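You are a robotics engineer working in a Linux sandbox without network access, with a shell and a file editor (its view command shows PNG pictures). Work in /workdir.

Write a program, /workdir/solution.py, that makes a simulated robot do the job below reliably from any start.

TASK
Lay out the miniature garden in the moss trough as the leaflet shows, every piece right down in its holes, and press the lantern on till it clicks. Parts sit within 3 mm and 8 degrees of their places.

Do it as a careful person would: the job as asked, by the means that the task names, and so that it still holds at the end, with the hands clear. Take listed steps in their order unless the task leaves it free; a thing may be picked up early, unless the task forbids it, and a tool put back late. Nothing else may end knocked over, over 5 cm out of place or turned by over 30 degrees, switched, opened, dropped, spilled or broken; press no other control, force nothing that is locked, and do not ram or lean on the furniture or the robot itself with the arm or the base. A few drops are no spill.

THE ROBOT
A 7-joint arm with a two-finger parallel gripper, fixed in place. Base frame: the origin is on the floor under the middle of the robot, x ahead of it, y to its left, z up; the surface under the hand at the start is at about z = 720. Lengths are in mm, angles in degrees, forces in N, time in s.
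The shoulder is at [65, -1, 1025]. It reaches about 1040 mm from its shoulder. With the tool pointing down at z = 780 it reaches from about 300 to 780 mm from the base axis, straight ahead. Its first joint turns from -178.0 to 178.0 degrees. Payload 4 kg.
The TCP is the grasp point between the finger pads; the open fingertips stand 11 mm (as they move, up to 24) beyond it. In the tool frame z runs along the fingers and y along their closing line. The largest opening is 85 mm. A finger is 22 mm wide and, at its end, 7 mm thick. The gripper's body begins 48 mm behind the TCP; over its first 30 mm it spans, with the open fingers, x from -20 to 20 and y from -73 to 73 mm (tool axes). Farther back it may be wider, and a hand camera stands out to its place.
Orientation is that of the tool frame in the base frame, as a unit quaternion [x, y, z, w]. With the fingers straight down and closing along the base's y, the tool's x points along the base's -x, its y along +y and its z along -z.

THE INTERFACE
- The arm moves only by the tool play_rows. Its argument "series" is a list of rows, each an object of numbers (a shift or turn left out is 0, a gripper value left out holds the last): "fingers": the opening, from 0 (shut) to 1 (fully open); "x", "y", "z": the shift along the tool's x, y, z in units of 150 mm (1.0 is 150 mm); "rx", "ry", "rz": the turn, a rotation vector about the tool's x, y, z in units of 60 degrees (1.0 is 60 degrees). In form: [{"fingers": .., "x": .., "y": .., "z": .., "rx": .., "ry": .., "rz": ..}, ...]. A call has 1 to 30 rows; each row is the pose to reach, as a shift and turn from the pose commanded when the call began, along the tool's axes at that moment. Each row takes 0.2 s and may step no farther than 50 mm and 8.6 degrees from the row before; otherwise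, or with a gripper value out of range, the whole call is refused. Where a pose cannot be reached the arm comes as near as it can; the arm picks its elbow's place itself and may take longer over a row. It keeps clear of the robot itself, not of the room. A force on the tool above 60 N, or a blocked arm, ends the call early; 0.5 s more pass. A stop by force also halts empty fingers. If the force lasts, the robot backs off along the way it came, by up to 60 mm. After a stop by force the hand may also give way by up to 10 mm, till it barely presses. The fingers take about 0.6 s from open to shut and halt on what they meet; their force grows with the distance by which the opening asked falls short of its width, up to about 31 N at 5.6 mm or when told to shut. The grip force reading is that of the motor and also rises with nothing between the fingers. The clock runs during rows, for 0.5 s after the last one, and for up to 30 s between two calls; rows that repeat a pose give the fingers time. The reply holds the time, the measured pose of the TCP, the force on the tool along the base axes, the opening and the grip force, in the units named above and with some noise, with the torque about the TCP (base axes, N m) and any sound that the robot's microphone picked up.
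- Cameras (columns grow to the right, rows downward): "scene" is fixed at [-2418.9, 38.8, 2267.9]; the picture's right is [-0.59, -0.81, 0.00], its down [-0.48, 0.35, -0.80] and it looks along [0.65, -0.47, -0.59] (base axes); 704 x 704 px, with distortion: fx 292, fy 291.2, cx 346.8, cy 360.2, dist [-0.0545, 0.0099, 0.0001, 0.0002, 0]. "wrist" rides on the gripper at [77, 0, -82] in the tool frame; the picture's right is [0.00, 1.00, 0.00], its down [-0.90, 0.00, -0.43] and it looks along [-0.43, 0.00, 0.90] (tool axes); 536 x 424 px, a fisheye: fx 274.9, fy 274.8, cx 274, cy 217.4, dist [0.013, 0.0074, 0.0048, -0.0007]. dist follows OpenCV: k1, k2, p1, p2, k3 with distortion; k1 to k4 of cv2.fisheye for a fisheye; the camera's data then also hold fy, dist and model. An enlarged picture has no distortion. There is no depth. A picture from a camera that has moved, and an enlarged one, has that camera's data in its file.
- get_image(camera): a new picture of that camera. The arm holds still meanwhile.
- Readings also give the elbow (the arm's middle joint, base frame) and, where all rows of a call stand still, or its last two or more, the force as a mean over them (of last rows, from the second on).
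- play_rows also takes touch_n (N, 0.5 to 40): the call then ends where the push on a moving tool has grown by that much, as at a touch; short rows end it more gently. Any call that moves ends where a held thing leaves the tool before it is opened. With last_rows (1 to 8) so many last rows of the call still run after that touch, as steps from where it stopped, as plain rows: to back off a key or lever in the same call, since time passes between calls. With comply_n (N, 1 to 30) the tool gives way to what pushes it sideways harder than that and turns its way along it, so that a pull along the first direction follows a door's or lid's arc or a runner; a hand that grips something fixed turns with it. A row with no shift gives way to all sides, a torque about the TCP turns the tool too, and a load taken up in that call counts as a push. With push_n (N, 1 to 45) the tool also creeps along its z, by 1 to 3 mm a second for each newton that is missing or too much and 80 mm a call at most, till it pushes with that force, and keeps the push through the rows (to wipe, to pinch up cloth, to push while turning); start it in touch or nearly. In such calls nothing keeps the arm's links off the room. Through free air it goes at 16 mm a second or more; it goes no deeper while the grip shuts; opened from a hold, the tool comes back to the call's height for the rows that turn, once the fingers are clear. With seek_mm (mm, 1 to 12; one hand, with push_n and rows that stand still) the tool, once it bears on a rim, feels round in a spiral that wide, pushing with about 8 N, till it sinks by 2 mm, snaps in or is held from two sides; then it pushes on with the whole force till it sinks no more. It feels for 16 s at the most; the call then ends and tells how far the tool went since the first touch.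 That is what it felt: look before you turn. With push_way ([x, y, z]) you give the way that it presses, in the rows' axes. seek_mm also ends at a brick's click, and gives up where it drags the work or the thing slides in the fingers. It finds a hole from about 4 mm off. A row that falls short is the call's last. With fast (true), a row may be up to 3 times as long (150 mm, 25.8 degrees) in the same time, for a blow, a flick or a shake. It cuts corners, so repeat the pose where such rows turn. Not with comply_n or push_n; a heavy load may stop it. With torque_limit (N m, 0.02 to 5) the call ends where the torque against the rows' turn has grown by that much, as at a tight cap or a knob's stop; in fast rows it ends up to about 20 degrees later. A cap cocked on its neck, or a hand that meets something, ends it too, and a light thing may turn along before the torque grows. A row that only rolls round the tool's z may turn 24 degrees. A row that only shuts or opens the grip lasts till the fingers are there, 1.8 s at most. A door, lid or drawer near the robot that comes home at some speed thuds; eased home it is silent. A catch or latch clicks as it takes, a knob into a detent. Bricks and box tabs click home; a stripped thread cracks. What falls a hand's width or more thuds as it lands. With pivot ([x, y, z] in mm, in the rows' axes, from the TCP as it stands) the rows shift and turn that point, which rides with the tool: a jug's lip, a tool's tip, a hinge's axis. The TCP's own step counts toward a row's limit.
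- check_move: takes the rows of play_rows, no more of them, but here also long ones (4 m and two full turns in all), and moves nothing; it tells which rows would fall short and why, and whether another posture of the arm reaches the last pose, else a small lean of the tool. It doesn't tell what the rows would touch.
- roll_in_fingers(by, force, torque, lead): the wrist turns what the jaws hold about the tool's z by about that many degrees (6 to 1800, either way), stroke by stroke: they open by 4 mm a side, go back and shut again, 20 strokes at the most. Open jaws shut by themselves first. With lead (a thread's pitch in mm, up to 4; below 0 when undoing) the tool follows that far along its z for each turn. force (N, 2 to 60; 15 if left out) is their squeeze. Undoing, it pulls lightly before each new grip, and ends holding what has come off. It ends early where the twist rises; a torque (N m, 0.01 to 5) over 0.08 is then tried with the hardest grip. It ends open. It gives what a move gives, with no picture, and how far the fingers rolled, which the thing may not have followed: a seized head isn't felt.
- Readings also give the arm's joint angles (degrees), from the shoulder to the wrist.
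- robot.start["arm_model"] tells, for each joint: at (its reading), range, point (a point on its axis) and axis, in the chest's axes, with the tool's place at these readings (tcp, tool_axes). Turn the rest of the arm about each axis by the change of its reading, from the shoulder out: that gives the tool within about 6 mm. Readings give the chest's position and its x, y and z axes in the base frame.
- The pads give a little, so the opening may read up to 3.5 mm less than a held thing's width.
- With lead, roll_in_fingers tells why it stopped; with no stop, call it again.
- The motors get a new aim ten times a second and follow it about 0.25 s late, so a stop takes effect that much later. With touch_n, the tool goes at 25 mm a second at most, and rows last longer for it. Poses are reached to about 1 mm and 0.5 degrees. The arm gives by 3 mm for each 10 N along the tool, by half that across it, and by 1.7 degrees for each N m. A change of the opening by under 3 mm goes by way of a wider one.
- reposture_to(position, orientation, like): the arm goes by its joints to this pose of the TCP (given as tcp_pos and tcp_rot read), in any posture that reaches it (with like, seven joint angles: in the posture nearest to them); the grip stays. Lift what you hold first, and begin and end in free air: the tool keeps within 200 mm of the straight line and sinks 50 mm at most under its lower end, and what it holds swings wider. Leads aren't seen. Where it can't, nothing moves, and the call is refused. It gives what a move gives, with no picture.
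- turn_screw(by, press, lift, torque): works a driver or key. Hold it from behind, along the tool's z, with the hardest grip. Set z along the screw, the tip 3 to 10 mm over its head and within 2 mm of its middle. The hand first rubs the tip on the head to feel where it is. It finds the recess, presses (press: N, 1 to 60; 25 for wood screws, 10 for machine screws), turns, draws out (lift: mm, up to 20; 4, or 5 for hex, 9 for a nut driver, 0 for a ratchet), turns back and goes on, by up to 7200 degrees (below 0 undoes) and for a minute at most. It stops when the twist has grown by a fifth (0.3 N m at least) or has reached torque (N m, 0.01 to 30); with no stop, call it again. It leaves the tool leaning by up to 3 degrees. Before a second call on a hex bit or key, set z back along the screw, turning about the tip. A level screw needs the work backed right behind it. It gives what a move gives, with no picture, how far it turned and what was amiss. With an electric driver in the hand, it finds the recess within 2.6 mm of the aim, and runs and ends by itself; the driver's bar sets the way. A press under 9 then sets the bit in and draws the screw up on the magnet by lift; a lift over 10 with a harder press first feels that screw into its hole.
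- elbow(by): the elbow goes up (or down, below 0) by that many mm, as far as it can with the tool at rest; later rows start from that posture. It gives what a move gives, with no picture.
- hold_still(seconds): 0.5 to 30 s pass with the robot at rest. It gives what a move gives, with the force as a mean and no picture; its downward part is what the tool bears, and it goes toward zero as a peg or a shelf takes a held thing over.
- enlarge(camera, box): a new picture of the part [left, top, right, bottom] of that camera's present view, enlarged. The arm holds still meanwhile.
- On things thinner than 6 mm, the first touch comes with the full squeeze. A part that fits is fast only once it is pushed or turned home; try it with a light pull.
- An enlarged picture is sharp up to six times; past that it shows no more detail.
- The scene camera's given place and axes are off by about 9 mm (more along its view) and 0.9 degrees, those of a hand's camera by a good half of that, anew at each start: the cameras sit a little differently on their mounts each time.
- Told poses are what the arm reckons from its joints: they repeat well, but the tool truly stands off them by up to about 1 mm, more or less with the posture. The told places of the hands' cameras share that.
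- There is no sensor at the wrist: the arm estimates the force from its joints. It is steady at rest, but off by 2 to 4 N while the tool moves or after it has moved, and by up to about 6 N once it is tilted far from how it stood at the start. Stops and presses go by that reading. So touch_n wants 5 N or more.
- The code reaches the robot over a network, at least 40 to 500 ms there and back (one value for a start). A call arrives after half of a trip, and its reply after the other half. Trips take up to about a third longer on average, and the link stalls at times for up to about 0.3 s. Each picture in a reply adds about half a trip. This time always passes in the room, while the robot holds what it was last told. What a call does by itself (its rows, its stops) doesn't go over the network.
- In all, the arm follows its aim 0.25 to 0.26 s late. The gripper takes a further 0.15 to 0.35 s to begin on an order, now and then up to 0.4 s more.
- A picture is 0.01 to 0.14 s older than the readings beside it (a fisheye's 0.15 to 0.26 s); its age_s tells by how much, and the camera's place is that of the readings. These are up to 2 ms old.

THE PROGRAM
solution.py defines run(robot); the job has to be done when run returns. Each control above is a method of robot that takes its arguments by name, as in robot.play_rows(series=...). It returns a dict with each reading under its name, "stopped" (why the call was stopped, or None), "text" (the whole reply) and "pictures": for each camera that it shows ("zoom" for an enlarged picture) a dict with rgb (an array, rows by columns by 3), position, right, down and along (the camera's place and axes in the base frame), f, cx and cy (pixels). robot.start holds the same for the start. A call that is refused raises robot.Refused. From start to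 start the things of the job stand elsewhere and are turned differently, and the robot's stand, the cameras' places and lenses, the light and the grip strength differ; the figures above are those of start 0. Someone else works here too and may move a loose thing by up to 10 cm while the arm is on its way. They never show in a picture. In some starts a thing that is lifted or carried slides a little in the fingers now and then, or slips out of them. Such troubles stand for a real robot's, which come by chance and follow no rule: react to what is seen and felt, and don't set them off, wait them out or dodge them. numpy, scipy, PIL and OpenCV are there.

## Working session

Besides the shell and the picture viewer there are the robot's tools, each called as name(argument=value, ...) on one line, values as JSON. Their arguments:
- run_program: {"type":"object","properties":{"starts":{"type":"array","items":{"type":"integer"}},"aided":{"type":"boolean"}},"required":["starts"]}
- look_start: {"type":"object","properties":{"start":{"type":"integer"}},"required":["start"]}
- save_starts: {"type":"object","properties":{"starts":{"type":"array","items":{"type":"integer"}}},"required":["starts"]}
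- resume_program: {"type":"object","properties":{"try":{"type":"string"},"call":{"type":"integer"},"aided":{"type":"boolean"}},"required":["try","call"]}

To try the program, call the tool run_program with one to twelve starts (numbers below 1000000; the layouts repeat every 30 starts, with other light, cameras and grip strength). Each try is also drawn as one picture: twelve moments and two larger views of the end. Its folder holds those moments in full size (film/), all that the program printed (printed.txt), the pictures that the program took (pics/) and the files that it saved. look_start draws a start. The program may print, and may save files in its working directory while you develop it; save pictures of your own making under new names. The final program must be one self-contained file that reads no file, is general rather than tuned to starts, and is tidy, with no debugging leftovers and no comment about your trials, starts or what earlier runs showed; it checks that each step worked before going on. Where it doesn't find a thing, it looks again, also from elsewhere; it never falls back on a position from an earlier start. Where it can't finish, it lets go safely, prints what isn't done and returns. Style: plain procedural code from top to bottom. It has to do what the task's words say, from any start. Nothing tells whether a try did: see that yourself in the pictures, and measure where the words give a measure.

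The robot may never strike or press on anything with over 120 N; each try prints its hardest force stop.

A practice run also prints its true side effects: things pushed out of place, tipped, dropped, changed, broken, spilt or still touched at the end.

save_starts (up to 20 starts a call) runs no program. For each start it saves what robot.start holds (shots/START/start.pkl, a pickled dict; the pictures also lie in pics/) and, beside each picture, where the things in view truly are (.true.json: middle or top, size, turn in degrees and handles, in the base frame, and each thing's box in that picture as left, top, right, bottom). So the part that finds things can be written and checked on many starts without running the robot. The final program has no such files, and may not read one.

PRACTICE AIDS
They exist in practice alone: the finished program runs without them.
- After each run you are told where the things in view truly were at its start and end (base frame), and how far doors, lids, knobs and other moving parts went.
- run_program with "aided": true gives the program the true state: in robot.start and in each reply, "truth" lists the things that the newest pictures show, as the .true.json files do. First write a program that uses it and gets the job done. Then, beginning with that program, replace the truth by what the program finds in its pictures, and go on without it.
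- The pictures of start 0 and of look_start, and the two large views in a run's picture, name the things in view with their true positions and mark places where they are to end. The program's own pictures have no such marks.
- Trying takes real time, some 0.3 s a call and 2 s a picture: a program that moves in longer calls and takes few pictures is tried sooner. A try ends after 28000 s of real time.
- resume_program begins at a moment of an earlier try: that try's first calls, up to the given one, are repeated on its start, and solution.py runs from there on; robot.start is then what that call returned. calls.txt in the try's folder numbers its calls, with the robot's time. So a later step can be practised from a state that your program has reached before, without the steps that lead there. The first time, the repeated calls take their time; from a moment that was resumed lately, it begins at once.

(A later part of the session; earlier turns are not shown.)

run_program(starts=[1001,2002,3003,4004,5005,6008])

```text
start 1001: the program ran to its end; ended at 1337 s after 744 calls; force stops 0; side effects: none; picture: runs/018_start1001/film.png
truly, at the start (base frame, mm): model cottage middle [534.0, 394.0, 755.0], turned -57.0 degrees; stone well middle [617.0, -240.0, 746.0], turned -90.0 degrees; arched bridge middle [677.0, -406.0, 740.0], turned -167.0 degrees; model fir tree middle [389.0, 323.0, 773.0], turned 47.0 degrees; garden seat middle [452.0, 384.0, 738.0], turned 34.0 degrees; model lamp post middle [455.0, 138.0, 760.0], turned -38.0 degrees; picket fence middle [492.0, -345.0, 752.0], turned -90.0 degrees; picket fence middle [437.0, -345.0, 752.0], turned -90.0 degrees; picket fence middle [437.0, -247.0, 752.0], turned -90.0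 degrees; spotted toadstool middle [368.0, -300.0, 742.0], turned 175.0 degrees; spotted toadstool middle [342.0, -79.0, 742.0], turned -94.0 degrees; thatched roof middle [655.0, 374.0, 751.0], turned -151.0 degrees; brick chimney middle [442.0, 190.0, 751.0], turned -90.0 degrees; post lantern middle [424.0, 265.0, 758.0], turned 106.0 degrees; kitchen scale tare button middle [534.0, 565.0, 899.0], slid to -0.0 (shut 0.0, open 2.0); kitchen scale middle [620.0, 620.0, 889.0], turned -90.0 degrees
truly, at the end (base frame, mm): model cottage middle [572.0, 65.0, 775.0], turned -90.0 degrees; stone well middle [577.0, -114.0, 764.0], turned 137.0 degrees; well canopy middle [577.0, -114.0, 785.0], turned 90.0 degrees; arched bridge middle [519.0, -49.0, 768.0], turned 90.0 degrees; model fir tree middle [583.0, -7.0, 793.0], turned 51.0 degrees; garden seat middle [507.0, 72.0, 769.0], turned -90.0 degrees; model lamp post middle [511.0, 14.0, 780.0], turned 145.0 degrees; picket fence middle [461.0, 71.0, 770.0], turned 90.0 degrees; picket fence middle [461.0, 9.0, 770.0], turned -90.0 degrees; picket fence middle [461.0, -119.0, 770.0], turned -90.0 degrees; spotted toadstool middle [518.0, -137.0, 772.0], turned -149.0 degrees; spotted toadstool middle [499.0, -99.0, 772.0], turned 135.0 degrees; thatched roof middle [572.0, 66.0, 813.0], turned -90.0 degrees; brick chimney middle [572.0, 53.0, 833.0], turned 90.0 degrees; post lantern middle [511.0, 14.0, 816.0], turned 16.0 degrees; moss trough middle [527.0, -25.0, 746.0], turned -90.0 degrees
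truly, parts that move: kitchen scale tare button slides from 0 (shut) to 2 (open) mm: -0 at the start, -0 to -0 on the way, -0 at the end; dial turns from 0 (shut) to 355 (open) degrees: 0 at the start, 0 to 0 on the way, 0 at the end; saucers drawer slides from 0 (shut) to 270 (open) mm: 0 at the start, 0 to 0 on the way, 0 at the end
All pieces are in place.
The lantern clicked.

start 2002: the program ran to its end; ended at 1944 s after 989 calls; force stops 0; side effects: none; picture: runs/018_start2002/film.png
truly, at the start (base frame, mm): model cottage middle [351.0, 352.0, 747.0], turned -179.0 degrees; stone well middle [358.0, 74.0, 736.0], turned -112.0 degrees; well canopy middle [689.0, -215.0, 737.0], turned 8.0 degrees; arched bridge middle [365.0, -87.0, 733.0], turned -114.0 degrees; model fir tree middle [691.0, 384.0, 763.0], turned -42.0 degrees; garden seat middle [443.0, 522.0, 738.0], turned -80.0 degrees; model lamp post middle [482.0, 560.0, 750.0], turned 33.0 degrees; picket fence middle [492.0, -195.0, 752.0], turned -90.0 degrees; picket fence middle [437.0, -195.0, 752.0], turned -90.0 degrees; picket fence middle [437.0, -97.0, 752.0], turned -90.0 degrees; spotted toadstool middle [432.0, -273.0, 752.0], turned -117.0 degrees; spotted toadstool middle [385.0, 7.0, 752.0], turned -113.0 degrees; thatched roof middle [527.0, 340.0, 755.0], turned -90.0 degrees; brick chimney middle [442.0, 340.0, 751.0], turned -90.0 degrees; post lantern middle [417.0, 400.0, 758.0], turned -48.0 degrees; moss trough middle [527.0, 125.0, 746.0], turned -90.0 degrees
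truly, at the end (base frame, mm): model cottage middle [574.0, 216.0, 775.0], turned -90.0 degrees; stone well middle [578.0, 37.0, 764.0], turned 142.0 degrees; well canopy middle [578.0, 37.0, 785.0], turned -90.0 degrees; arched bridge middle [519.0, 101.0, 768.0], turned -90.0 degrees; model fir tree middle [584.0, 143.0, 793.0], turned 158.0 degrees; garden seat middle [507.0, 223.0, 769.0], turned -90.0 degrees; model lamp post middle [511.0, 165.0, 780.0], turned 14.0 degrees; picket fence middle [461.0, 221.0, 770.0], turned -89.0 degrees; picket fence middle [461.0, 159.0, 770.0], turned -89.0 degrees; picket fence middle [461.0, 31.0, 770.0], turned -89.0 degrees; spotted toadstool middle [500.0, 51.0, 772.0], turned -109.0 degrees; spotted toadstool middle [519.0, 13.0, 772.0], turned -23.0 degrees; thatched roof middle [574.0, 216.0, 813.0], turned -90.0 degrees; brick chimney middle [574.0, 203.0, 833.0], turned 91.0 degrees; post lantern middle [511.0, 165.0, 816.0], turned -57.0 degrees; moss trough middle [527.0, 125.0, 746.0], turned -90.0 degrees
cottage: there is no room to grip it
cottage: there is no room to grip it
cottage: there is no room to grip it
cottage: there is no room to grip it
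Not in place: well, canopy, toadstool, toadstool, fence, fence
The lantern clicked.

start 3003: the program ran to its end; ended at 1513 s after 766 calls; force stops 0; side effects: none; picture: runs/018_start3003/film.png
truly, at the start (base frame, mm): model cottage middle [612.0, 240.0, 757.0], turned -90.0 degrees; stone well middle [617.0, -190.0, 746.0], turned -90.0 degrees; well canopy middle [620.0, -392.0, 747.0], turned 120.0 degrees; arched bridge middle [361.0, -123.0, 738.0], turned -154.0 degrees; model fir tree middle [388.0, 153.0, 773.0], turned -45.0 degrees; garden seat middle [476.0, 430.0, 738.0], turned -53.0 degrees; model lamp post middle [628.0, 429.0, 760.0], turned -167.0 degrees; picket fence middle [492.0, -295.0, 752.0], turned -90.0 degrees; picket fence middle [437.0, -295.0, 752.0], turned -90.0 degrees; picket fence middle [437.0, -197.0, 752.0], turned -90.0 degrees; spotted toadstool middle [396.0, -216.0, 752.0], turned -38.0 degrees; spotted toadstool middle [398.0, -68.0, 752.0], turned -101.0 degrees; thatched roof middle [693.0, 334.0, 740.0], turned 52.0 degrees; brick chimney middle [442.0, 240.0, 751.0], turned -90.0 degrees; post lantern middle [475.0, 331.0, 758.0], turned 65.0 degrees; moss trough middle [527.0, 25.0, 746.0], turned -90.0 degrees
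truly, at the end (base frame, mm): model cottage middle [574.0, 115.0, 775.0], turned -90.0 degrees; stone well middle [577.0, -63.0, 764.0], turned -173.0 degrees; well canopy middle [577.0, -63.0, 785.0], turned -90.0 degrees; arched bridge middle [519.0, 1.0, 768.0], turned -89.0 degrees; model fir tree middle [582.0, 43.0, 793.0], turned 126.0 degrees; garden seat middle [507.0, 123.0, 769.0], turned -90.0 degrees; model lamp post middle [512.0, 65.0, 780.0], turned -80.0 degrees; picket fence middle [461.0, 121.0, 770.0], turned -90.0 degrees; picket fence middle [461.0, 59.0, 770.0], turned -90.0 degrees; picket fence middle [461.0, -69.0, 770.0], turned -90.0 degrees; spotted toadstool middle [519.0, -87.0, 772.0], turned 12.0 degrees; spotted toadstool middle [499.0, -49.0, 772.0], turned 134.0 degrees; thatched roof middle [574.0, 116.0, 813.0], turned -90.0 degrees; brick chimney middle [574.0, 103.0, 833.0], turned -89.0 degrees; post lantern middle [512.0, 65.0, 816.0], turned 63.0 degrees; moss trough middle [527.0, 25.0, 746.0], turned -90.0 degrees
All pieces are in place.
The lantern clicked.

start 4004: the program ran to its end; ended at 1407 s after 762 calls; force stops 0; side effects: none; picture: runs/018_start4004/film.png
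truly, at the start (base frame, mm): model cottage middle [263.0, 673.0, 757.0], turned -45.0 degrees; stone well middle [709.0, 362.0, 736.0], turned -43.0 degrees; well canopy middle [314.0, 298.0, 747.0], turned 50.0 degrees; arched bridge middle [710.0, 237.0, 741.0], turned 108.0 degrees; model fir tree middle [260.0, 833.0, 734.0], turned 115.0 degrees; garden seat middle [112.0, 471.0, 730.0], turned -45.0 degrees; model lamp post middle [-18.0, 637.0, 760.0], turned -169.0 degrees; picket fence middle [556.0, 210.0, 752.0], turned -45.0 degrees; picket fence middle [448.0, 240.0, 752.0], turned -45.0 degrees; spotted toadstool middle [366.0, 271.0, 752.0], turned 20.0 degrees; thatched roof middle [34.0, 748.0, 740.0], turned -115.0 degrees; brick chimney middle [143.0, 553.0, 751.0], turned -45.0 degrees; post lantern middle [173.0, 614.0, 758.0], turned 172.0 degrees
truly, at the end (base frame, mm): model cottage middle [325.0, 557.0, 775.0], turned -45.0 degrees; stone well middle [453.0, 434.0, 764.0], turned 79.0 degrees; well canopy middle [453.0, 434.0, 785.0], turned 135.0 degrees; arched bridge middle [366.0, 438.0, 768.0], turned 135.0 degrees; model fir tree middle [382.0, 514.0, 793.0], turned -119.0 degrees; garden seat middle [272.0, 516.0, 769.0], turned -45.0 degrees; model lamp post middle [316.0, 478.0, 780.0], turned 131.0 degrees; picket fence middle [241.0, 482.0, 770.0], turned 135.0 degrees; picket fence middle [285.0, 439.0, 770.0], turned -45.0 degrees; picket fence middle [375.0, 348.0, 770.0], turned -45.0 degrees; spotted toadstool middle [429.0, 377.0, 772.0], turned -149.0 degrees; spotted toadstool middle [387.0, 389.0, 772.0], turned -80.0 degrees; thatched roof middle [325.0, 557.0, 813.0], turned -45.0 degrees; brick chimney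 middle [334.0, 548.0, 833.0], turned -45.0 degrees; post lantern middle [316.0, 478.0, 816.0], turned 122.0 degrees; moss trough middle [355.0, 461.0, 746.0], turned -45.0 degrees
roof: it has shifted too far in the fingers
All pieces are in place.
The lantern clicked.

start 5005: the program ran to its end; ended at 1372 s after 735 calls; force stops 0; side effects: none; picture: runs/018_start5005/film.png
truly, at the start (base frame, mm): model cottage middle [782.0, -335.0, 753.0], turned 177.0 degrees; stone well middle [153.0, -480.0, 736.0], turned -129.0 degrees; well canopy middle [217.0, -827.0, 742.0], turned -60.0 degrees; arched bridge middle [75.0, -699.0, 739.0], turned -6.0 degrees; model fir tree middle [581.0, -79.0, 763.0], turned -151.0 degrees; garden seat middle [753.0, -228.0, 738.0], turned -88.0 degrees; model lamp post middle [673.0, -119.0, 750.0], turned 52.0 degrees; picket fence middle [175.0, -663.0, 752.0], turned -135.0 degrees; picket fence middle [136.0, -624.0, 752.0], turned -135.0 degrees; picket fence middle [205.0, -554.0, 752.0], turned -135.0 degrees; spotted toadstool middle [151.0, -534.0, 752.0], turned 48.0 degrees; spotted toadstool middle [289.0, -829.0, 733.0], turned -130.0 degrees; thatched roof middle [501.0, -135.0, 739.0], turned -135.0 degrees; brick chimney middle [518.0, -249.0, 751.0], turned -135.0 degrees; post lantern middle [594.0, -181.0, 758.0], turned 147.0 degrees; moss trough middle [426.0, -461.0, 746.0], turned -135.0 degrees
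truly, at the end (base frame, mm): model cottage middle [523.0, -430.0, 775.0], turned -135.0 degrees; stone well middle [399.0, -559.0, 764.0], turned 94.0 degrees; well canopy middle [399.0, -559.0, 785.0], turned 45.0 degrees; arched bridge middle [404.0, -472.0, 768.0], turned 45.0 degrees; model fir tree middle [478.0, -488.0, 793.0], turned -1.0 degrees; garden seat middle [481.0, -378.0, 769.0], turned -136.0 degrees; model lamp post middle [443.0, -422.0, 780.0], turned 49.0 degrees; picket fence middle [313.0, -481.0, 770.0], turned -135.0 degrees; picket fence middle [447.0, -347.0, 770.0], turned -135.0 degrees; picket fence middle [403.0, -390.0, 770.0], turned 45.0 degrees; spotted toadstool middle [341.0, -535.0, 772.0], turned 55.0 degrees; spotted toadstool middle [353.0, -493.0, 772.0], turned 122.0 degrees; thatched roof middle [523.0, -430.0, 813.0], turned -135.0 degrees; brick chimney middle [515.0, -439.0, 833.0], turned 135.0 degrees; post lantern middle [443.0, -422.0, 816.0], turned 24.0 degrees; moss trough middle [426.0, -461.0, 746.0], turned -135.0 degrees
truly, parts that move: kitchen scale tare button slides from 0 (shut) to 2 (open) mm: -0 at the start, -0 to -0 on the way, -0 at the end
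All pieces are in place.
The lantern clicked.

start 6008: the program ran to its end; ended at 1367 s after 758 calls; force stops 0; side effects: none; picture: runs/018_start6008/film.png
truly, at the start (base frame, mm): model cottage middle [515.0, 614.0, 751.0], turned 163.0 degrees; stone well middle [413.0, -114.0, 736.0], turned -37.0 degrees; well canopy middle [735.0, -198.0, 755.0], turned -100.0 degrees; arched bridge middle [419.0, -179.0, 738.0], turned 101.0 degrees; model fir tree middle [609.0, 588.0, 763.0], turned -71.0 degrees; garden seat middle [759.0, 457.0, 728.0], turned -126.0 degrees; model lamp post middle [409.0, 510.0, 750.0], turned -90.0 degrees; picket fence middle [542.0, -145.0, 752.0], turned -90.0 degrees; picket fence middle [487.0, -145.0, 752.0], turned -90.0 degrees; picket fence middle [487.0, -47.0, 752.0], turned -90.0 degrees; spotted toadstool middle [438.0, -38.0, 752.0], turned -128.0 degrees; spotted toadstool middle [519.0, -216.0, 752.0], turned -118.0 degrees; thatched roof middle [413.0, 386.0, 740.0], turned -156.0 degrees; brick chimney middle [492.0, 390.0, 751.0], turned -90.0 degrees; post lantern middle [505.0, 509.0, 758.0], turned -108.0 degrees; moss trough middle [577.0, 175.0, 746.0], turned -90.0 degrees
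truly, at the end (base frame, mm): model cottage middle [624.0, 265.0, 775.0], turned -90.0 degrees; stone well middle [628.0, 86.0, 764.0], turned -69.0 degrees; well canopy middle [628.0, 87.0, 785.0], turned -90.0 degrees; arched bridge middle [569.0, 151.0, 768.0], turned 90.0 degrees; model fir tree middle [634.0, 193.0, 793.0], turned -12.0 degrees; garden seat middle [557.0, 273.0, 769.0], turned -91.0 degrees; model lamp post middle [562.0, 215.0, 780.0], turned -99.0 degrees; picket fence middle [511.0, 271.0, 770.0], turned -90.0 degrees; picket fence middle [511.0, 209.0, 770.0], turned -90.0 degrees; picket fence middle [511.0, 81.0, 770.0], turned -90.0 degrees; spotted toadstool middle [569.0, 63.0, 772.0], turned -18.0 degrees; spotted toadstool middle [549.0, 100.0, 772.0], turned 56.0 degrees; thatched roof middle [624.0, 265.0, 813.0], turned -90.0 degrees; brick chimney middle [625.0, 252.0, 833.0], turned -90.0 degrees; post lantern middle [562.0, 215.0, 816.0], turned -164.0 degrees; moss trough middle [577.0, 175.0, 746.0], turned -90.0 degrees
truly, parts that move: dial turns from 0 (shut) to 355 (open) degrees: 0 at the start, 0 to 0 on the way, 0 at the end; saucers drawer slides from 0 (shut) to 270 (open) mm: 0 at the start, 0 to 0 on the way, 0 at the end
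bridge: it is not where it was
All pieces are in place.
The lantern clicked.
```

```bash
cd /workdir; md5sum solution.py; wc -l src/*.py; cat src/h_work.py
```

```text
5f20e8daaf4520d01b412c59883cb655  solution.py
   218 src/a_geometry.py
   213 src/b_kit.py
   373 src/c_motion.py
   179 src/d_camera.py
   168 src/e_fitting.py
   301 src/f_search.py
   244 src/g_planning.py
   335 src/h_work.py
  2031 total
# ---------------------------------------------------------------- moving a piece

# Ways in which a piece may be off its expected pose: how firmly it is tied in shift and turn (tool axes), and by
# how much better it has to fit for that to be believed. In the fingers it can slide and swing between the pads.
AS_EXPECTED = ((4, 4, 4, 1.2, 1.2, 1.2), 0)
SLID = ((12, 4, 0.05, 2, 2, 2), 0.015)
SWUNG = ((2, 4, 0.05, 1, 0.03, 1), 0.05)
ANYHOW = ((0.1, 0.1, 0.1, 0.02, 0.02, 0.02), 0.1)


def close_fit(job, piece, view, frame, ways):
    """The piece's pose in one view, keeping what one view cannot tell well; None if it would be hidden there."""
    solid, axes, best = solid_of(piece["kind"]), np.kron(np.eye(2), view["tool"][:3, :3]), {"merit": -1}
    patches = patches_round(job, [view], apply(frame, solid["middle"]), solid["radius"] + 18, piece)
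    if judge(solid, frame, patches)["area"] < 120:
        log("   HIDDEN")  # DEV
        return None
    notes, start = [], frame  # DEV
    for way in ways:
        firmness, doubt = way
        reaches = (2.5, 1.5, 1, 0.7) if way is AS_EXPECTED else (6, 4, 2.5, 1.5, 1, 0.7, 0.7)
        fit = judge(solid, fit_edges(solid, frame, patches, reaches, axes @ np.diag(firmness) @ axes.T), patches)
        notes.append("%.2f" % fit["edges"])  # DEV
        if fit["edges"] - doubt > best["merit"]:
            best = dict(fit, merit=fit["edges"] - doubt)
        if way is SLID:
            frame = fit["pose"]
    log("   close", *notes, "-> %.2f %.2f" % (best["colour"], best["edges"]), (apply(best["pose"], solid["middle"]) - apply(start, solid["middle"])) @ axes[:3, :3], turn_vector(best["pose"][:3, :3] @ start[:3, :3].T) @ axes[:3, :3])  # DEV
    return best


def check_hold(job):
    if finger_gap(job) < max(0.5 * job["held_gap"], job["held_gap"] - 15):
        piece, job["held"] = job["held"], None
        piece.update(last_seen=(middle_of(piece) + tool_pose(job)[:3, 3]) / 2, pose=None)
        raise Setback("it slipped out of the fingers")
    job["held"]["pose"] = tool_pose(job) @ job["hold"]


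def pick_up(job, piece, move):
    kind, gap = piece["kind"], move["width"] + SPARE
    tool = move["start"] @ move["grip"]
    piece["failed"].append(tool)
    above, wide = standoff(job, tool), min(OPEN, gap + 35)
    travel(job, above, wide if clearance(job, above[None], wide)[0] > 6 else gap, onward=tool)
    view = take_view(job, middle_of(piece), solid_of(kind)["radius"] + 20)
    fit = close_fit(job, piece, view, move["start"], (AS_EXPECTED, ANYHOW))
    piece["pose"] = move["start"]
    if fit is not None:
        if not convincing(kind, fit) or np.greater(pose_gap(kind, fit["pose"], move["start"]), (4, 8)).any():
            raise Setback("it is not where it was")
        piece["pose"] = shifted(move["start"], apply(fit["pose"], solid_of(kind)["middle"]) - middle_of(piece))
    tool = piece["pose"] @ move["grip"]
    way_in = np.r_[line(tool_pose(job), tool, 5), [tool, tool]]
    if clearance(job, way_in, gap + 5, piece).min() > min(3, clearance(job, way_in, gap, piece).min()):
        gap += 5
    set_fingers(job, gap)
    play(job, as_rows(job, way_in), touch_n=7)
    if short_of(job, tool) > 2.5:
        raise Setback("the fingers met something")
    set_fingers(job, 0)
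    log("   grip", finger_gap(job), move["width"], job["reply"]["gripper_force"], job["reply"]["force"])  # DEV
    if not max(0.75 * move["width"] - 2, 1.5) < finger_gap(job) < move["width"] + 4:
        set_fingers(job, gap)
        raise Setback("the fingers did not close on it as planned")
    job.update(held=piece, hold=inverse(move["grip"]), held_gap=finger_gap(job))
    move_straight(job, shifted(tool, (DEPTHS.get(kind, PEG) + 8) * UP), 6)
    check_hold(job)
    piece["failed"].pop()


def sight_held(job, view, thorough):
    """Sees how the piece sits in the fingers, unless it is hidden."""
    piece = job["held"]
    kind = piece["kind"]
    fit = close_fit(job, piece, view, piece["pose"], (AS_EXPECTED, SLID, SWUNG, ANYHOW))
    if fit is None:
        return
    if thorough or fit["edges"] < 0.48:
        found = search_at(job, piece, [view], middle_of(piece), [fit["pose"]])
        log("   searched in hand", found and "%.2f %.2f" % (found["colour"], found["edges"]))  # DEV
        if found is not None and found["total"] > 1.1 * fit["total"]:
            poses = same_poses(kind, found["pose"])
            fit = dict(found, pose=poses[length(turn_vector(poses[:, :3, :3] @ piece["pose"][:3, :3].T)).argmin()])
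    if not convincing(kind, fit):
        raise Setback("it cannot be made out in the fingers")
    log("   in hand", dev_error(job, kind, fit["pose"]))  # DEV
    if np.greater(pose_gap(kind, fit["pose"], piece["pose"]), (2.5, 5)).any(): log("   SLID", np.round(pose_gap(kind, fit["pose"], piece["pose"]), 1), (apply(fit["pose"], solid_of(kind)["middle"]) - middle_of(piece)) @ view["tool"][:3, :3], "%.2f %.2f" % (fit["colour"], fit["edges"]))  # DEV
    piece["pose"], job["hold"] = fit["pose"], inverse(view["tool"]) @ fit["pose"]


def sight_target(job, piece, move, view):
    """Where the piece has to go, as this view shows the holes or the piece that it goes on."""
    host, mouth = piece["host"] if move["final"] else None, move["end"][:3, 3] + move["depth"] * UP
    if host is None:
        marks = [(colour, points) for colour, points in job["scenery"]["blocks"]
                 if colour in ("cream", "hole", "board") and length(points - mouth).max() < 110]
        solid, frame = make_solid(marks), np.eye(4)
    else:
        solid, frame = solid_of(host["kind"]), host["pose"]
    patches = patches_round(job, [view], mouth, 75, host)
    support, best = 0.3, frame
    for offset in np.r_[[0 * UP], 3 * turn_about(2, np.arange(0, 360, 60.0))[:, 0]]:
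        if support < 0.6:
            seen = fit_edges(solid, shifted(frame, offset), patches, (2, 1.4, 1, 0.7), np.diag([2, 2, 4, 1e4, 1e4, 2]))
            total, shown = edge_support(solid, seen, patches)
            if shown / (total + 10) > support + 0.03:
                support, best = shown / (total + 10), seen
    log("   target", apply(best @ inverse(frame), mouth) - mouth, turn_vector((best @ inverse(frame))[:3, :3])[2].round(2), float(support), round(total))  # DEV
    return best @ inverse(frame) @ move["end"]


def take_aim(job, piece, move, thorough=False):
    """The tool pose that brings the piece to its stop, from one view of both."""
    check_hold(job)
    view = take_view(job, (middle_of(piece) + move["end"][:3, 3]) / 2, 68)
    sight_held(job, view, thorough)
    end = sight_target(job, piece, move, view) if move["depth"] else move["end"]
    if piece["kind"] in ROUND:
        end = pose(end[:3, 3], least_turn(piece["pose"][:3, 2], end[:3, 2]) @ piece["pose"][:3, :3])
    costs, _ = grip_costs(job, piece, end[None], present_grip(job), least=-1)
    if pose_gap(piece["kind"], piece["pose"], end)[1] > 35 or not np.isfinite(costs[0]):
        raise Setback("it has shifted too far in the fingers")
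    return end @ inverse(job["hold"])


def lower(job, tool, beyond, force):
    """Goes down slowly till something is felt; tells how far above the tool pose that was."""
    end = shifted(tool, -beyond * UP)
    play(job, as_rows(job, line(tool_pose(job), end, max(1.3, short_of(job, end) / 28))), touch_n=force)
    log("   lower", (tool_pose(job) - tool)[:3, 3], job["reply"]["force"], bool(job["reply"]["stopped"]), job["clicked"])  # DEV
    return tool_pose(job)[2, 3] - tool[2, 3]


def push_home(job, tool, move):
    """Lowers the piece into its holes. On their rim it tries a bit aside, then feels round; false if it stays out."""
    beyond, halfway = 0 if move["short"] else 2.5, max(3, move["depth"] / 2)
    for offset in (0, 2.2, -2.2, 0):
        aim = shifted(tool, offset * unit(np.cross(tool[:3, 1], UP)))
        here, over = tool_pose(job), shifted(aim, (move["depth"] + 3) * UP)
        lifted = shifted(here, max(over[2, 3] - here[2, 3], 0) * UP)
        follow(job, np.r_[[lifted], line(lifted, over, 4)])
        left = lower(job, aim, beyond, 6)
        if left > 2.2:
            left = lower(job, aim, beyond, 10)
        if left <= halfway:
            return True
    play(job, [{}] * 8, push_n=10, seek_mm=3, push_way=(-UP @ tool_pose(job)[:3, :3]).tolist())
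    log("   seek", (tool_pose(job) - tool)[:3, 3], job["reply"]["force"], job["reply"]["stopped"])  # DEV
    return tool_pose(job)[2, 3] - tool[2, 3] <= halfway


def press_on(job):
    """Presses the lantern down, harder each time, till it clicks."""
    down = -UP @ tool_pose(job)[:3, :3] / 150
    for depth in (2, 5, 9):
        shifts = np.outer((0.25, 0.5, 0.75, 1, 1, 1, 0.5, 0, 0), depth * down)
        play(job, [dict(zip("xyz", shift)) for shift in shifts.tolist()])
        log("   press", depth, job["clicked"])  # DEV
        if job["clicked"]:
            return


def let_go(job):
    set_fingers(job, finger_gap(job) + SPARE)
    job["held"] = None
    move_straight(job, standoff(job, tool_pose(job)), 10)


def put_down(job, piece, move):
    tool, depth = move["end"] @ move["grip"], move["depth"]
    piece["failed"].append(tool)
    travel(job, shifted(tool, (depth + 22) * UP), onward=tool)
    for attempt in range(3):
        tool = take_aim(job, piece, move, thorough=attempt > 0)
        move_straight(job, shifted(tool, (depth + 4) * UP), 8)
        if not depth:
            lower(job, tool, 0, 6)
            break
        if push_home(job, take_aim(job, piece, move), move):
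            break
        move_straight(job, shifted(tool_pose(job), 22 * UP), 6)
    else:
        raise Setback("it does not go into its holes")
    if piece["kind"] == "lantern" and move["final"]:
        press_on(job)
    piece["pose"] = shifted(move["end"], -move["short"] * UP)
    let_go(job)
    piece["failed"].pop()


def lay_down_anyhow(job, piece):
    """Lowers the piece, however it is held, till it bears on a free part of a rack or on what is below."""
    spots = [spot for spot in SPARE_SPOTS if is_free(job, piece, spot, 60)]
    with suppress(Setback):
        if spots:
            spot = min(spots, key=lambda spot: length(spot - middle_of(piece)))
            travel(job, pose(spot + 100 * UP, tool_pose(job)[:3, :3]))
    lower(job, shifted(tool_pose(job), (BENCH - tool_pose(job)[2, 3]) * UP), 0, 6)
    check_hold(job)
    let_go(job)


def recover(job):
    """Gets the hand empty and free. What it still holds is set down on a rack."""
    piece = job["held"]
    with suppress(Setback):
        if piece is not None:
            check_hold(job)
            move = best_move(job, piece, spare_stops(job, piece), present_grip(job))
            log("  aside", move.get("note"))  # DEV
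            if np.isfinite(move["cost"]):
                put_down(job, piece, move)
    with suppress(Setback):
        if job["held"] is not None:
            log("  ANYHOW")  # DEV
            lay_down_anyhow(job, piece)
    with suppress(Setback):
        if clearance(job, tool_pose(job)[None], finger_gap(job))[0] < 12:
            move_straight(job, standoff(job, tool_pose(job)), 10)


# ---------------------------------------------------------------- the job

def move_garden(job, change):
    """Takes in that the trough has moved, with all that stands in it."""
    log("   GARDEN MOVED", change[:3, 3], turn_vector(change[:3, :3])[2])  # DEV
    job["trough"] = change @ job["trough"]
    for piece in job["pieces"]:
        if piece["done"]:
            piece["pose"] = change @ piece["pose"]
    set_room(job)


def check_trough(job):
    centre = apply(job["trough"], MOSS * UP)
    go_to_viewpoint(job, centre, (0, -0.1, 1), 330)
    frame, rings, _ = match_rings(ring_centres(take_view(job, centre, 190), centre))
    if len(rings) >= 6 and length(apply(frame, RINGS[rings]) - apply(job["trough"], RINGS[rings])).max() > 3:
        move_garden(job, frame @ inverse(job["trough"]))


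def misfit(job, piece, frame):
    """How far the piece, in that pose, is shifted from its place, and by what angle it is turned."""
    goal, middle = goal_of(job, piece), solid_of(piece["kind"])["middle"]
    return apply(frame, middle) - apply(goal, middle), pose_gap(piece["kind"], frame, goal)[1]


def sits_right(job, piece, frame):
    """A piece that stands this low and straight near its place can only be right down in its holes."""
    shift, swing = misfit(job, piece, frame)
    return length(shift[:2]) < 6 and -4 < shift[2] < 2.2 and swing < 6


def place_piece(job, piece):
    """Looks at the piece and moves it, over and over, till it is seen to sit right."""
    setbacks = 0
    for _ in range(9):
        dev_mark(job)  # DEV
        try:
            if setbacks == 2:
                check_trough(job)
            if setbacks == 5 or not locate(job, piece):
                return
            if sits_right(job, piece, piece["pose"]):
                log("PLACED", piece["kind"], *misfit(job, piece, piece["pose"]))  # DEV
                shift = misfit(job, piece, piece["pose"])[0] * [1, 1, 0]
                piece.update(pose=goal_of(job, piece), done=True)
                if length(shift) > 2.7 and piece["host"] is None:
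                    move_garden(job, pose(shift))
                return
            move = plan_move(job, piece)
            pick_up(job, piece, move)
            put_down(job, piece, move)
        except Setback as reason:
            print(f"{piece['kind']}: {reason}")
            log("SETBACK", piece["kind"], reason)  # DEV
            setbacks += 1
            recover(job)


def check_garden(job):
    """Looks the garden over; a piece that is not seen to sit right is taken in hand again."""
    views = [view for x in (-65, 65) for view in look_round(job, apply(job["trough"], (x, 0, MOSS + 20)), 105, 270, 28)]
    for piece in job["pieces"]:
        if piece["done"]:
            kind, fit = piece["kind"], fit_from(job, piece, views, piece["pose"])
            piece["done"] = convincing(kind, fit) and sits_right(job, piece, fit["pose"])
            log("FINAL", kind, piece["done"], "%.2f %.2f" % (fit["colour"], fit["edges"]), *misfit(job, piece, fit["pose"]))  # DEV


def start_job(robot):
    start, pieces = robot.start, []
    for kind, host, place in LEAFLET:
        pieces.append({"kind": kind, "host": next((p for p in pieces if p["kind"] == host), None), "place": place,
                       "pose": None, "last_seen": MOSS * UP, "failed": [], "done": False})
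    job = {"robot": robot, "reply": start, "arm": arm_sizes(start), "lens": start["pictures"]["wrist"],
           "model": {name: np.array(value, float) for name, value in start["arm_model"].items()},
           "kit": np.eye(4), "trough": np.eye(4), "tent": None, "tint": (0, 0), "random": np.random.default_rng(0),
           "pieces": pieces, "held": None, "clicked": False}
    job["mount"] = job["told_mount"] = inverse(tool_pose(job)) @ camera_pose(job["lens"])
    set_room(job)
    return job


def get_bearings(job):
    if dev_resume(job): return True  # DEV
    for _ in range(3):
        try:
            job["kit"] = np.eye(4)
            find_trough(job)
            calibrate(job)
            survey(job)
            return True
        except Setback as reason:
            print(f"looking round: {reason}")
    return False


def run(robot):
    job = start_job(robot)
    pieces = job["pieces"]
    if get_bearings(job):
        for _ in range(3):
            for piece in pieces:
                if not piece["done"] and (piece["host"] is None or piece["host"]["done"]):
                    place_piece(job, piece)
            check_garden(job)
            if all(piece["done"] for piece in pieces):
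                break
        with suppress(Setback):
            travel(job, easy_pose(job, MOSS * UP, 430, 1000))
    undone = [piece["kind"] for piece in pieces if not piece["done"]]
    print("Not in place: " + ", ".join(undone) if undone else "All pieces are in place.")
    print("The lantern clicked." if job["clicked"] else "The lantern was not heard to click.")
```

```bash
cd /workdir; ls runs | tail -30; ls runs/018_start2002; cat runs/018_start2002/printed.txt
```

```text
014_start18
014_start2
014_start21
014_start4
014_start8
015_start10
015_start24
015_start28
015_start29
015_start5
015_start6
016_start30
016_start31
016_start37
016_start39
016_start42
016_start47
016_start49
017_start50
017_start52
017_start53
017_start55
017_start56
017_start57
018_start1001
018_start2002
018_start3003
018_start4004
018_start5005
018_start6008
calls.txt
film
film.png
pics
printed.txt
solution.py
cottage: there is no room to grip it
cottage: there is no room to grip it
cottage: there is no room to grip it
cottage: there is no room to grip it
Not in place: well, canopy, toadstool, toadstool, fence, fence
The lantern clicked.
```

```bash
cd /workdir; cat src/d_camera.py src/e_fitting.py
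```

```text
# ---------------------------------------------------------------- pictures and calibration
# A view is a picture without distortion, with the camera's pose and the hand as it stood.

def camera_pose(picture):
    axes = np.array([picture["right"], picture["down"], picture["along"]]).T
    return pose(picture["position"], Rotation.from_matrix(axes).as_matrix())


def fisheye_pixels(lens, rays):
    off_axis = length(rays[..., :2])[..., None] + 1e-9
    angle = np.arctan2(off_axis, rays[..., 2:])
    bent = angle * np.polyval(np.r_[lens["dist"][::-1], 1], angle ** 2)
    return rays[..., :2] / off_axis * bent * [lens["f"], lens["fy"]] + [lens["cx"], lens["cy"]]


def project(view, points):
    local = apply(inverse(view["camera"]), points)
    return view["f"] * local[..., :2] / np.maximum(local[..., 2:], 1) + view["centre"]


def sample(image, pixels, method=cv2.INTER_LINEAR):
    return cv2.remap(image, np.float32(pixels), None, method)


def take_view(job, target, radius):
    """An enlarged picture of the ball round the target."""
    robot, lens, tool = job["robot"], job["lens"], tool_pose(job)
    ball = apply(inverse(tool @ job["mount"]), target + radius * directions(200))
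    flat = np.clip(ball[:, :2] / np.maximum(ball[:, 2:], 1), -1.5, 1.5)
    (left, top), (right, bottom) = flat.min(0), flat.max(0)
    a, b, c, d = fisheye_pixels(lens, np.array([(x, y, 1) for y in (top, bottom) for x in (left, right)]))
    height, width = lens["rgb"].shape[:2]
    low = np.clip([max(a[0], c[0]), max(a[1], b[1])], 0, [width - 30, height - 30])
    high = np.clip([min(b[0], d[0]), min(c[1], d[1])], low + 29, [width - 1, height - 1])
    try:
        reply = robot.enlarge(camera="wrist", box=np.r_[low, high].round().astype(int).tolist())
    except robot.Refused as reason:
        raise Setback(f"the picture was refused ({reason})")
    picture = reply["pictures"]["zoom"]
    tool[:3, :3] = (inverse(job["kit"]) @ camera_pose(picture))[:3, :3] @ job["told_mount"][:3, :3].T
    view = {"rgb": picture["rgb"], "f": picture["f"], "centre": np.array([picture["cx"], picture["cy"]]),
            "camera": tool @ job["mount"], "tool": tool, "gap": finger_gap(job)}
    dev_view(job, view, reply)  # DEV
    return view


def go_to_viewpoint(job, target, toward, reach, roll=None):
    """Puts the camera at about that reach from the target, as nearly in the given direction as the arm allows."""
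    ways = directions(300)
    ways = np.r_[[unit(toward)], ways[ways[:, 2] > 0.55]]
    rolls = turn_about(2, np.arange(0, 360, 15.0))[:, :, 0]
    way, down, stretch = [a.ravel() for a in np.meshgrid(range(len(ways)), range(len(rolls)), [1, 1.25, 1.6])]
    aim = frame_along(-ways[way], np.cross(ways[way], rolls[down])) @ turn_about(0, -13)
    tools = pose(target + ways[way] * reach * stretch[:, None], aim) @ inverse(job["mount"])
    cost = angle_between(ways[way], toward) / 6 + 1.5 * arm_strain(job, tools) + 5 * (stretch - 1)
    last_joint = joint_angles(job, tools)[:, 6]
    if roll is None:
        cost += length(turn_vector(tools[:, :3, :3] @ tool_pose(job)[:3, :3].T)) / 90 + (last_joint / 150) ** 2
    else:
        cost += abs(last_joint - roll) / 20
    order = np.argsort(cost)[:np.isfinite(cost).sum()]
    for batch in batches(tools[order], 40):
        free = batch[clearance(job, batch, OPEN) >= 24]
        if len(free):
            travel(job, free[0], OPEN)
            return
    raise Setback("there is no place to look from")


def level_grid(centre, half, step, z):
    xs = np.arange(-half, half + step / 2, step)
    return np.stack(np.broadcast_arrays(centre[0] + xs[None], centre[1] + xs[:, None], z), -1)


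def moss_patch(picture):
    """Where a wide picture shows most moss (base frame), or None."""
    grid = level_grid((0, 0), 1000, 4, MOSS)
    rays = apply(inverse(camera_pose(picture)), grid)
    r, g, b = np.moveaxis(np.float32(sample(picture["rgb"], fisheye_pixels(picture, rays))), 2, 0)
    moss = (g > 1.08 * r) & (g > 1.9 * b) & (g > 25) & (rays[..., 2] > 0) & (length(grid[..., :2]) < 950)
    cover = cv2.blur(np.float32(moss), (41, 41))
    if cover.max() < 0.15:
        return None
    best = grid.reshape(-1, 3)[cover.argmax()]
    return grid[moss & (length(grid - best) < 170)].mean(0)


def ring_centres(view, centre):
    """The light rings round dark holes that the view shows at the level of the moss."""
    step = 0.4
    grid = level_grid(centre, 200, step, MOSS)
    flat = np.float32(sample(view["rgb"], project(view, grid), cv2.INTER_CUBIC))
    radius = length(level_grid((0, 0), 8, step, 0))
    ring, beside = np.exp(-(radius - 4.8) ** 2), (radius < 3) + np.exp(-(radius - 7) ** 2)
    match = cv2.filter2D(np.minimum(flat[..., 0], 1.6 * flat[..., 2]), -1, ring / ring.sum() - beside / beside.sum())
    i, j = np.nonzero((match == ndimage.maximum_filter(match, 25))[1:-1, 1:-1]) + np.ones((2, 1), int)
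    best = np.argsort(-match[i, j])[:24]
    i, j = i[best], j[best]
    before, at, after = match[[i, i - 1], [j - 1, j]], match[i, j], match[[i, i + 1], [j + 1, j]]
    points = grid[i, j]
    points[:, :2] += (step * 0.5 * (before - after) / (before + after - 2 * at - 1e-6)).T
    return points[at > 0.55 * np.median(at[:10])]


def match_rings(points):
    """The turn and shift that lay the trough's rings on the points, and which ring meets which point."""
    best, most = (np.eye(4), [], []), 0
    for rotation in turn_about(2, np.arange(0, 360, 1.0)) if len(points) else ():
        shifts = points[None] - (RINGS @ rotation.T)[:, None]
        gaps = length(shifts - shifts[:, :4].reshape(-1, 1, 1, 3))
        merits = np.clip(1 - (gaps / 7) ** 2, 0, 1).sum((1, 2))
        if merits.max() > most:
            rings, found = np.nonzero(gaps[merits.argmax()] < 6)
            best, most = (pose(shifts[rings, found].mean(0), rotation), rings, found), merits.max()
    return best


def find_trough(job):
    """Sets the kit's frame roughly; until then it is the base frame."""
    robot = job["robot"]
    picture = job["lens"]
    for heading in (0, 45, -45, 90, -90, None):
        moss = moss_patch(picture)
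        if moss is not None and change_posture(job, moss):
            here = tool_pose(job)
            move_straight(job, here @ pose(rotation=turn_about(1, 30)))
            moss = moss_patch(robot.get_image(camera="wrist")["pictures"]["wrist"])
        if moss is not None:
            frame, rings, _ = match_rings(ring_centres(take_view(job, moss, 170), moss))
            if len(rings) >= 10:
                job["kit"] = frame
                return
        if heading is not None:
            change_posture(job, turn_about(2, heading) @ [600, 0, 0])
            picture = robot.get_image(camera="wrist")["pictures"]["wrist"]
    raise Setback("the trough is nowhere to be seen")


def calibrate(job):
    """Finds the kit's frame and how the camera sits on the hand, from the rings seen from several sides."""
    centre = np.array([0, -5, MOSS])
    seen = []
    for toward, reach, roll in (((0, -0.1, 1), 280, -90), ((-0.5, -0.1, 1), 270, -50), ((0, 0.35, 1), 270, 0),
                                ((0, -0.7, 1), 290, 0), ((0.5, -0.1, 1), 270, 50), ((0, -0.1, 1), 330, 100)):
        go_to_viewpoint(job, centre, toward, reach, roll)
        view = take_view(job, centre, 140)
        points = ring_centres(view, centre)
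        _, rings, found = match_rings(points)
        if len(rings) >= 8:
            seen.append((view, RINGS[rings], project(view, points[found])))
    if len(seen) < 4:
        raise Setback("the trough's holes are not clearly seen")

    def corrections(x):
        return pose(x[:3], turn(x[3:6])), pose(x[6:9], turn_about(2, x[9]))

    def misfit(x):
        mount, kit = corrections(x)
        return np.concatenate([(project(dict(view, camera=view["camera"] @ mount), apply(kit, rings)) - pixels).ravel()
                               for view, rings, pixels in seen])

    result = least_squares(misfit, np.zeros(10), loss="soft_l1", f_scale=0.5)
    if np.median(abs(result.fun)) > 1.5:
        raise Setback("the views of the trough do not agree")
    mount, kit = corrections(result.x)
    job["mount"], job["kit"] = job["mount"] @ mount, job["kit"] @ kit
    log("calibrated", len(seen), result.x.round(2), result.fun.std().round(2), job["kit"][:3, 3].round(2), turn_vector(job["kit"][:3, :3]).round(2))  # DEV


def look_round(job, target, radius, reach, lean):
    """Views of the target from three sides, other ones each time."""
    views = []
    for heading in job["random"].uniform(0, 120) + np.array([0, 120, 240]):
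        with suppress(Setback):
            go_to_viewpoint(job, target, turn_about(2, heading) @ turn_about(1, lean) @ UP, reach)
            views.append(take_view(job, target, radius))
    return views


# ---------------------------------------------------------------- fitting models to pictures
# A patch is the part of a view round one spot, at one pixel per mm, with what is known to show there.

FINE = 3
EDGE_WORTH = 6.0


def looks_of(rgb):
    """Log brightness, redness and blueness."""
    mix = np.float32([[1 / 3, 1 / 3, 1 / 3], [1.5, -1.5, 0], [0, -1.5, 1.5]])
    return cv2.transform(np.log(np.float32(rgb) + 15), mix)


def known_scene(job, view, targets, left_out):
    """Depth and colour of the bench, the known pieces and the hand along rays from the camera."""
    things = [(job["scenery"], np.eye(4)), (hand_solid(round(view["gap"])), view["tool"])]
    things += [(solid_of(piece["kind"]), piece["pose"]) for piece in others(job, left_out)]
    eye, rays = view["camera"][:3, 3], targets.reshape(-1, 3)
    axis = rays[len(rays) // 2] - eye
    depth, colour = np.full(len(rays), 9.0, np.float32), np.full(len(rays), COLOUR_INDEX["any"])
    for solid, frame in things:
        toward = apply(frame, solid["middle"]) - eye
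        size = solid["radius"] / length(toward)
        spread_angle = np.degrees(np.arcsin(size)) if size < 1 else 180
        if angle_between(toward, axis) < spread_angle + angle_between(rays[0] - eye, axis):
            back = inverse(frame)
            share, paint, _ = cast(solid, apply(back, eye), apply(back, rays))
            colour, depth = np.where(share < depth, paint, colour), np.minimum(share, depth)
    return depth.reshape(targets.shape[:2]), colour.reshape(targets.shape[:2])


def make_patch(job, view, centre, radius, left_out):
    eye, half = view["camera"][:3, 3], int(radius)
    reach, size = length(centre - eye), 2 * half + 1
    camera = pose(eye, frame_along(centre - eye, view["camera"][:3, 0]))
    grid = apply(camera, level_grid((0, 0), half, 1, reach))
    pixels = project(view, grid)
    inside = ((pixels > 1) & (pixels < np.array(view["rgb"].shape[1::-1]) - 2)).all(2)
    if inside.mean() < 0.15:
        return None
    corners = np.array([(0, 0), (0, size - 1), (size - 1, 0), (size - 1, size - 1)])
    warp = cv2.getPerspectiveTransform(np.float32(pixels[corners[:, 1], corners[:, 0]]), np.float32(FINE * corners + 1))
    smooth = cv2.GaussianBlur(view["rgb"], (0, 0), 0.4 * view["f"] / reach / FINE)
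    fine = cv2.warpPerspective(smooth, warp, (FINE * size, FINE * size),
                               flags=cv2.INTER_CUBIC, borderMode=cv2.BORDER_REPLICATE)
    depth, colour = known_scene(job, view, grid, left_out)
    looks = looks_of(cv2.resize(fine, (size, size), interpolation=cv2.INTER_AREA))
    ground = inside & np.isin(colour, [COLOUR_INDEX[name] for name in ("bench", "board", "cork", "moss")])
    light = np.median(looks[ground] - COLOUR_TABLE[colour[ground], :3], axis=0) if ground.any() else np.zeros(3)
    return {"camera": camera, "f": reach, "centre": np.array([half, half]), "rgb": fine, "behind": colour,
            "light": light, "looks": looks - np.float32([np.clip(light[0], -0.4, 0.3), *job["tint"]]), "evidence": {},
            "depth": cv2.erode(np.float32(depth * reach * inside), np.ones((3, 3))) + 1}


def patches_round(job, views, centre, radius, left_out):
    patches = [make_patch(job, view, centre, radius, left_out) for view in views]
    return [patch for patch in patches if patch is not None]


def slopes(patch):
    """How the looks change across and down the patch, at the fine scale."""
    if "slopes" not in patch:
        smooth = cv2.GaussianBlur(looks_of(patch["rgb"]), (0, 0), 1.1)
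        patch["slopes"] = [cv2.Sobel(smooth, -1, *order, scale=0.16) for order in ((1, 0), (0, 1))]
    return patch["slopes"]


def likelihood(looks, colour):
    mean, spread_of = COLOUR_TABLE[colour, :3], COLOUR_TABLE[colour, 3:]
    return (1 + length((looks - mean) / spread_of) ** 2 / 4) ** -3.5 / spread_of.prod()


def evidence(patch, colour):
    """From -1 to 1 for each pixel: whether it looks more like that colour than like what is known to be there."""
    if "usual" not in patch:
        behind = patch["behind"]
        shares = {c: cv2.GaussianBlur(np.float32(behind == c), (0, 0), 1.2) for c in np.unique(behind)}
        patch["usual"] = sum(share * likelihood(patch["looks"], c) for c, share in shares.items())
        patch["unknown"] = shares.get(COLOUR_INDEX["any"], 0)
    if colour not in patch["evidence"]:
        like = likelihood(patch["looks"], colour)
        patch["evidence"][colour] = np.tanh(np.log((like + 1) / (patch["usual"] + patch["unknown"] * like + 1)) / 3)
    return patch["evidence"][colour]


def in_sight(patch, points):
    ahead = apply(inverse(patch["camera"]), points)[:, 2]
    column, row = np.clip(project(patch, points).round().astype(int), 0, len(patch["depth"]) - 1).T
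    inner = (np.minimum(column, row) > 0) & (np.maximum(column, row) < len(patch["depth"]) - 1)
    return inner & (ahead < patch["depth"][row, column])


def match_edges(patch, points, tangents, reach):
    """For each edge point: the direction across it, how far that way the picture has an edge, and how clearly."""
    across = unit(np.cross(points - patch["camera"][:3, 3], tangents))
    at, ahead, aside = FINE * project(patch, np.array([points, points + tangents, points + across])) + 1
    steps = np.linspace(-1, 1, 25) * max(reach, 1.0)
    gx, gy = [sample(slope, at[:, None] + (aside - at)[:, None] * steps[:, None]) for slope in slopes(patch)]
    tx, ty = np.float32(unit(ahead - at)).T[:, :, None, None]
    rise = length(gx * ty - gy * tx) - length(gx * tx + gy * ty)
    before, middle, after = rise[:, :-2], rise[:, 1:-1], rise[:, 2:]
    clarity = ((middle >= before) & (middle > after) & (middle > 0)) * abs(middle) / (abs(middle) + 0.04)
    best = np.arange(len(points)), (clarity * np.exp(-(steps[1:-1] / steps[-1]) ** 2)).argmax(1)
    between = np.clip(0.5 * (before - after)[best] / ((before + after - 2 * middle)[best] - 1e-9), -0.5, 0.5)
    return across, steps[best[1] + 1] + (steps[1] - steps[0]) * between, clarity[best]


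def edges_in(patch, solid, frame):
    """The solid's edge points that the patch can show."""
    index = visible_edges(solid, apply(inverse(frame), patch["camera"][:3, 3]))
    return index[in_sight(patch, apply(frame, solid["edge"][index]))]


def fit_edges(solid, frame, patches, reaches, firmness=None):
    """Moves the solid until its edges meet those in the patches; the firmness (6 x 6) ties it to where it was."""
    moved, slack = np.zeros(6), np.zeros((len(patches), 3))
    for reach in reaches:
        pivot, rows, gaps, weights = apply(frame, solid["middle"]), [], [], []
        for k, patch in enumerate(patches):
            index = edges_in(patch, solid, frame)
            if len(index):
                points, tangents = apply(frame, solid["edge"][index]), solid["tangent"][index] @ frame[:3, :3].T
                across, gap, clarity = match_edges(patch, points + slack[k], tangents, reach)
                levers = np.radians(np.cross(points - pivot, across))
                rows.append(np.c_[across, levers, np.kron(np.eye(len(patches))[k], across)])
                gaps.append(gap)
                weights.append(clarity * solid["weight"][index])
        if not rows:
            break
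        rows, gaps, weights = map(np.concatenate, (rows, gaps, weights))
        tie = np.diag(np.r_[np.zeros(6), np.full(slack.size, 12.0 if len(patches) > 1 else 1e4)])
        tie[:6, :6] = 0 if firmness is None else firmness
        damping = np.diag(np.r_[[0.05] * 3, [0.01] * 3, np.zeros(slack.size)])
        step = np.zeros(len(tie))
        for _ in range(5):
            weighted = rows.T * weights / (1 + ((gaps - rows @ step) / (0.3 * reach)) ** 2)
            step = np.linalg.solve(weighted @ rows + tie + damping, weighted @ gaps - tie @ np.r_[moved, slack.ravel()])
        frame, moved, slack = nudged(frame, step, pivot), moved + step[:6], slack + step[6:].reshape(-1, 3)
    return frame


def edge_support(solid, frame, patches):
    """The length of the solid's edges that the patches can show, and how much of it they do show."""
    total = shown = 0.0
    for patch in patches:
        index = edges_in(patch, solid, frame)
        if len(index):
            points, tangents = apply(frame, solid["edge"][index]), solid["tangent"][index] @ frame[:3, :3].T
            _, gap, clarity = match_edges(patch, points, tangents, 1.5)
            lengths = 1.5 * solid["weight"][index] * length(np.cross(tangents, patch["camera"][:3, 2]))
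            total, shown = total + lengths.sum(), shown + lengths @ (clarity / (1 + (gap / 0.9) ** 2))
    return total, shown


def judge(solid, frame, patches):
    """How well the patches agree with the solid in that pose: a total, and the shares of colour and edges."""
    back, area, colour = inverse(frame), 1.0, 0.0
    for patch in patches:
        grid = apply(back @ patch["camera"], level_grid((0, 0), patch["centre"][0], 1, patch["f"]).reshape(-1, 3))
        depth, paint, _ = cast(solid, apply(back, patch["camera"][:3, 3]), grid)
        seen = (paint >= 0) & (depth * patch["f"] < patch["depth"].ravel())
        area += seen.sum()
        colour += sum(evidence(patch, c).ravel()[seen & (paint == c)].sum() for c in np.unique(paint[seen]))
    edges, shown = edge_support(solid, frame, patches)
    return {"pose": frame, "total": colour + EDGE_WORTH * (shown - 0.25 * edges), "area": area,
            "colour": colour / area, "edges": shown / (edges + 1)}
```

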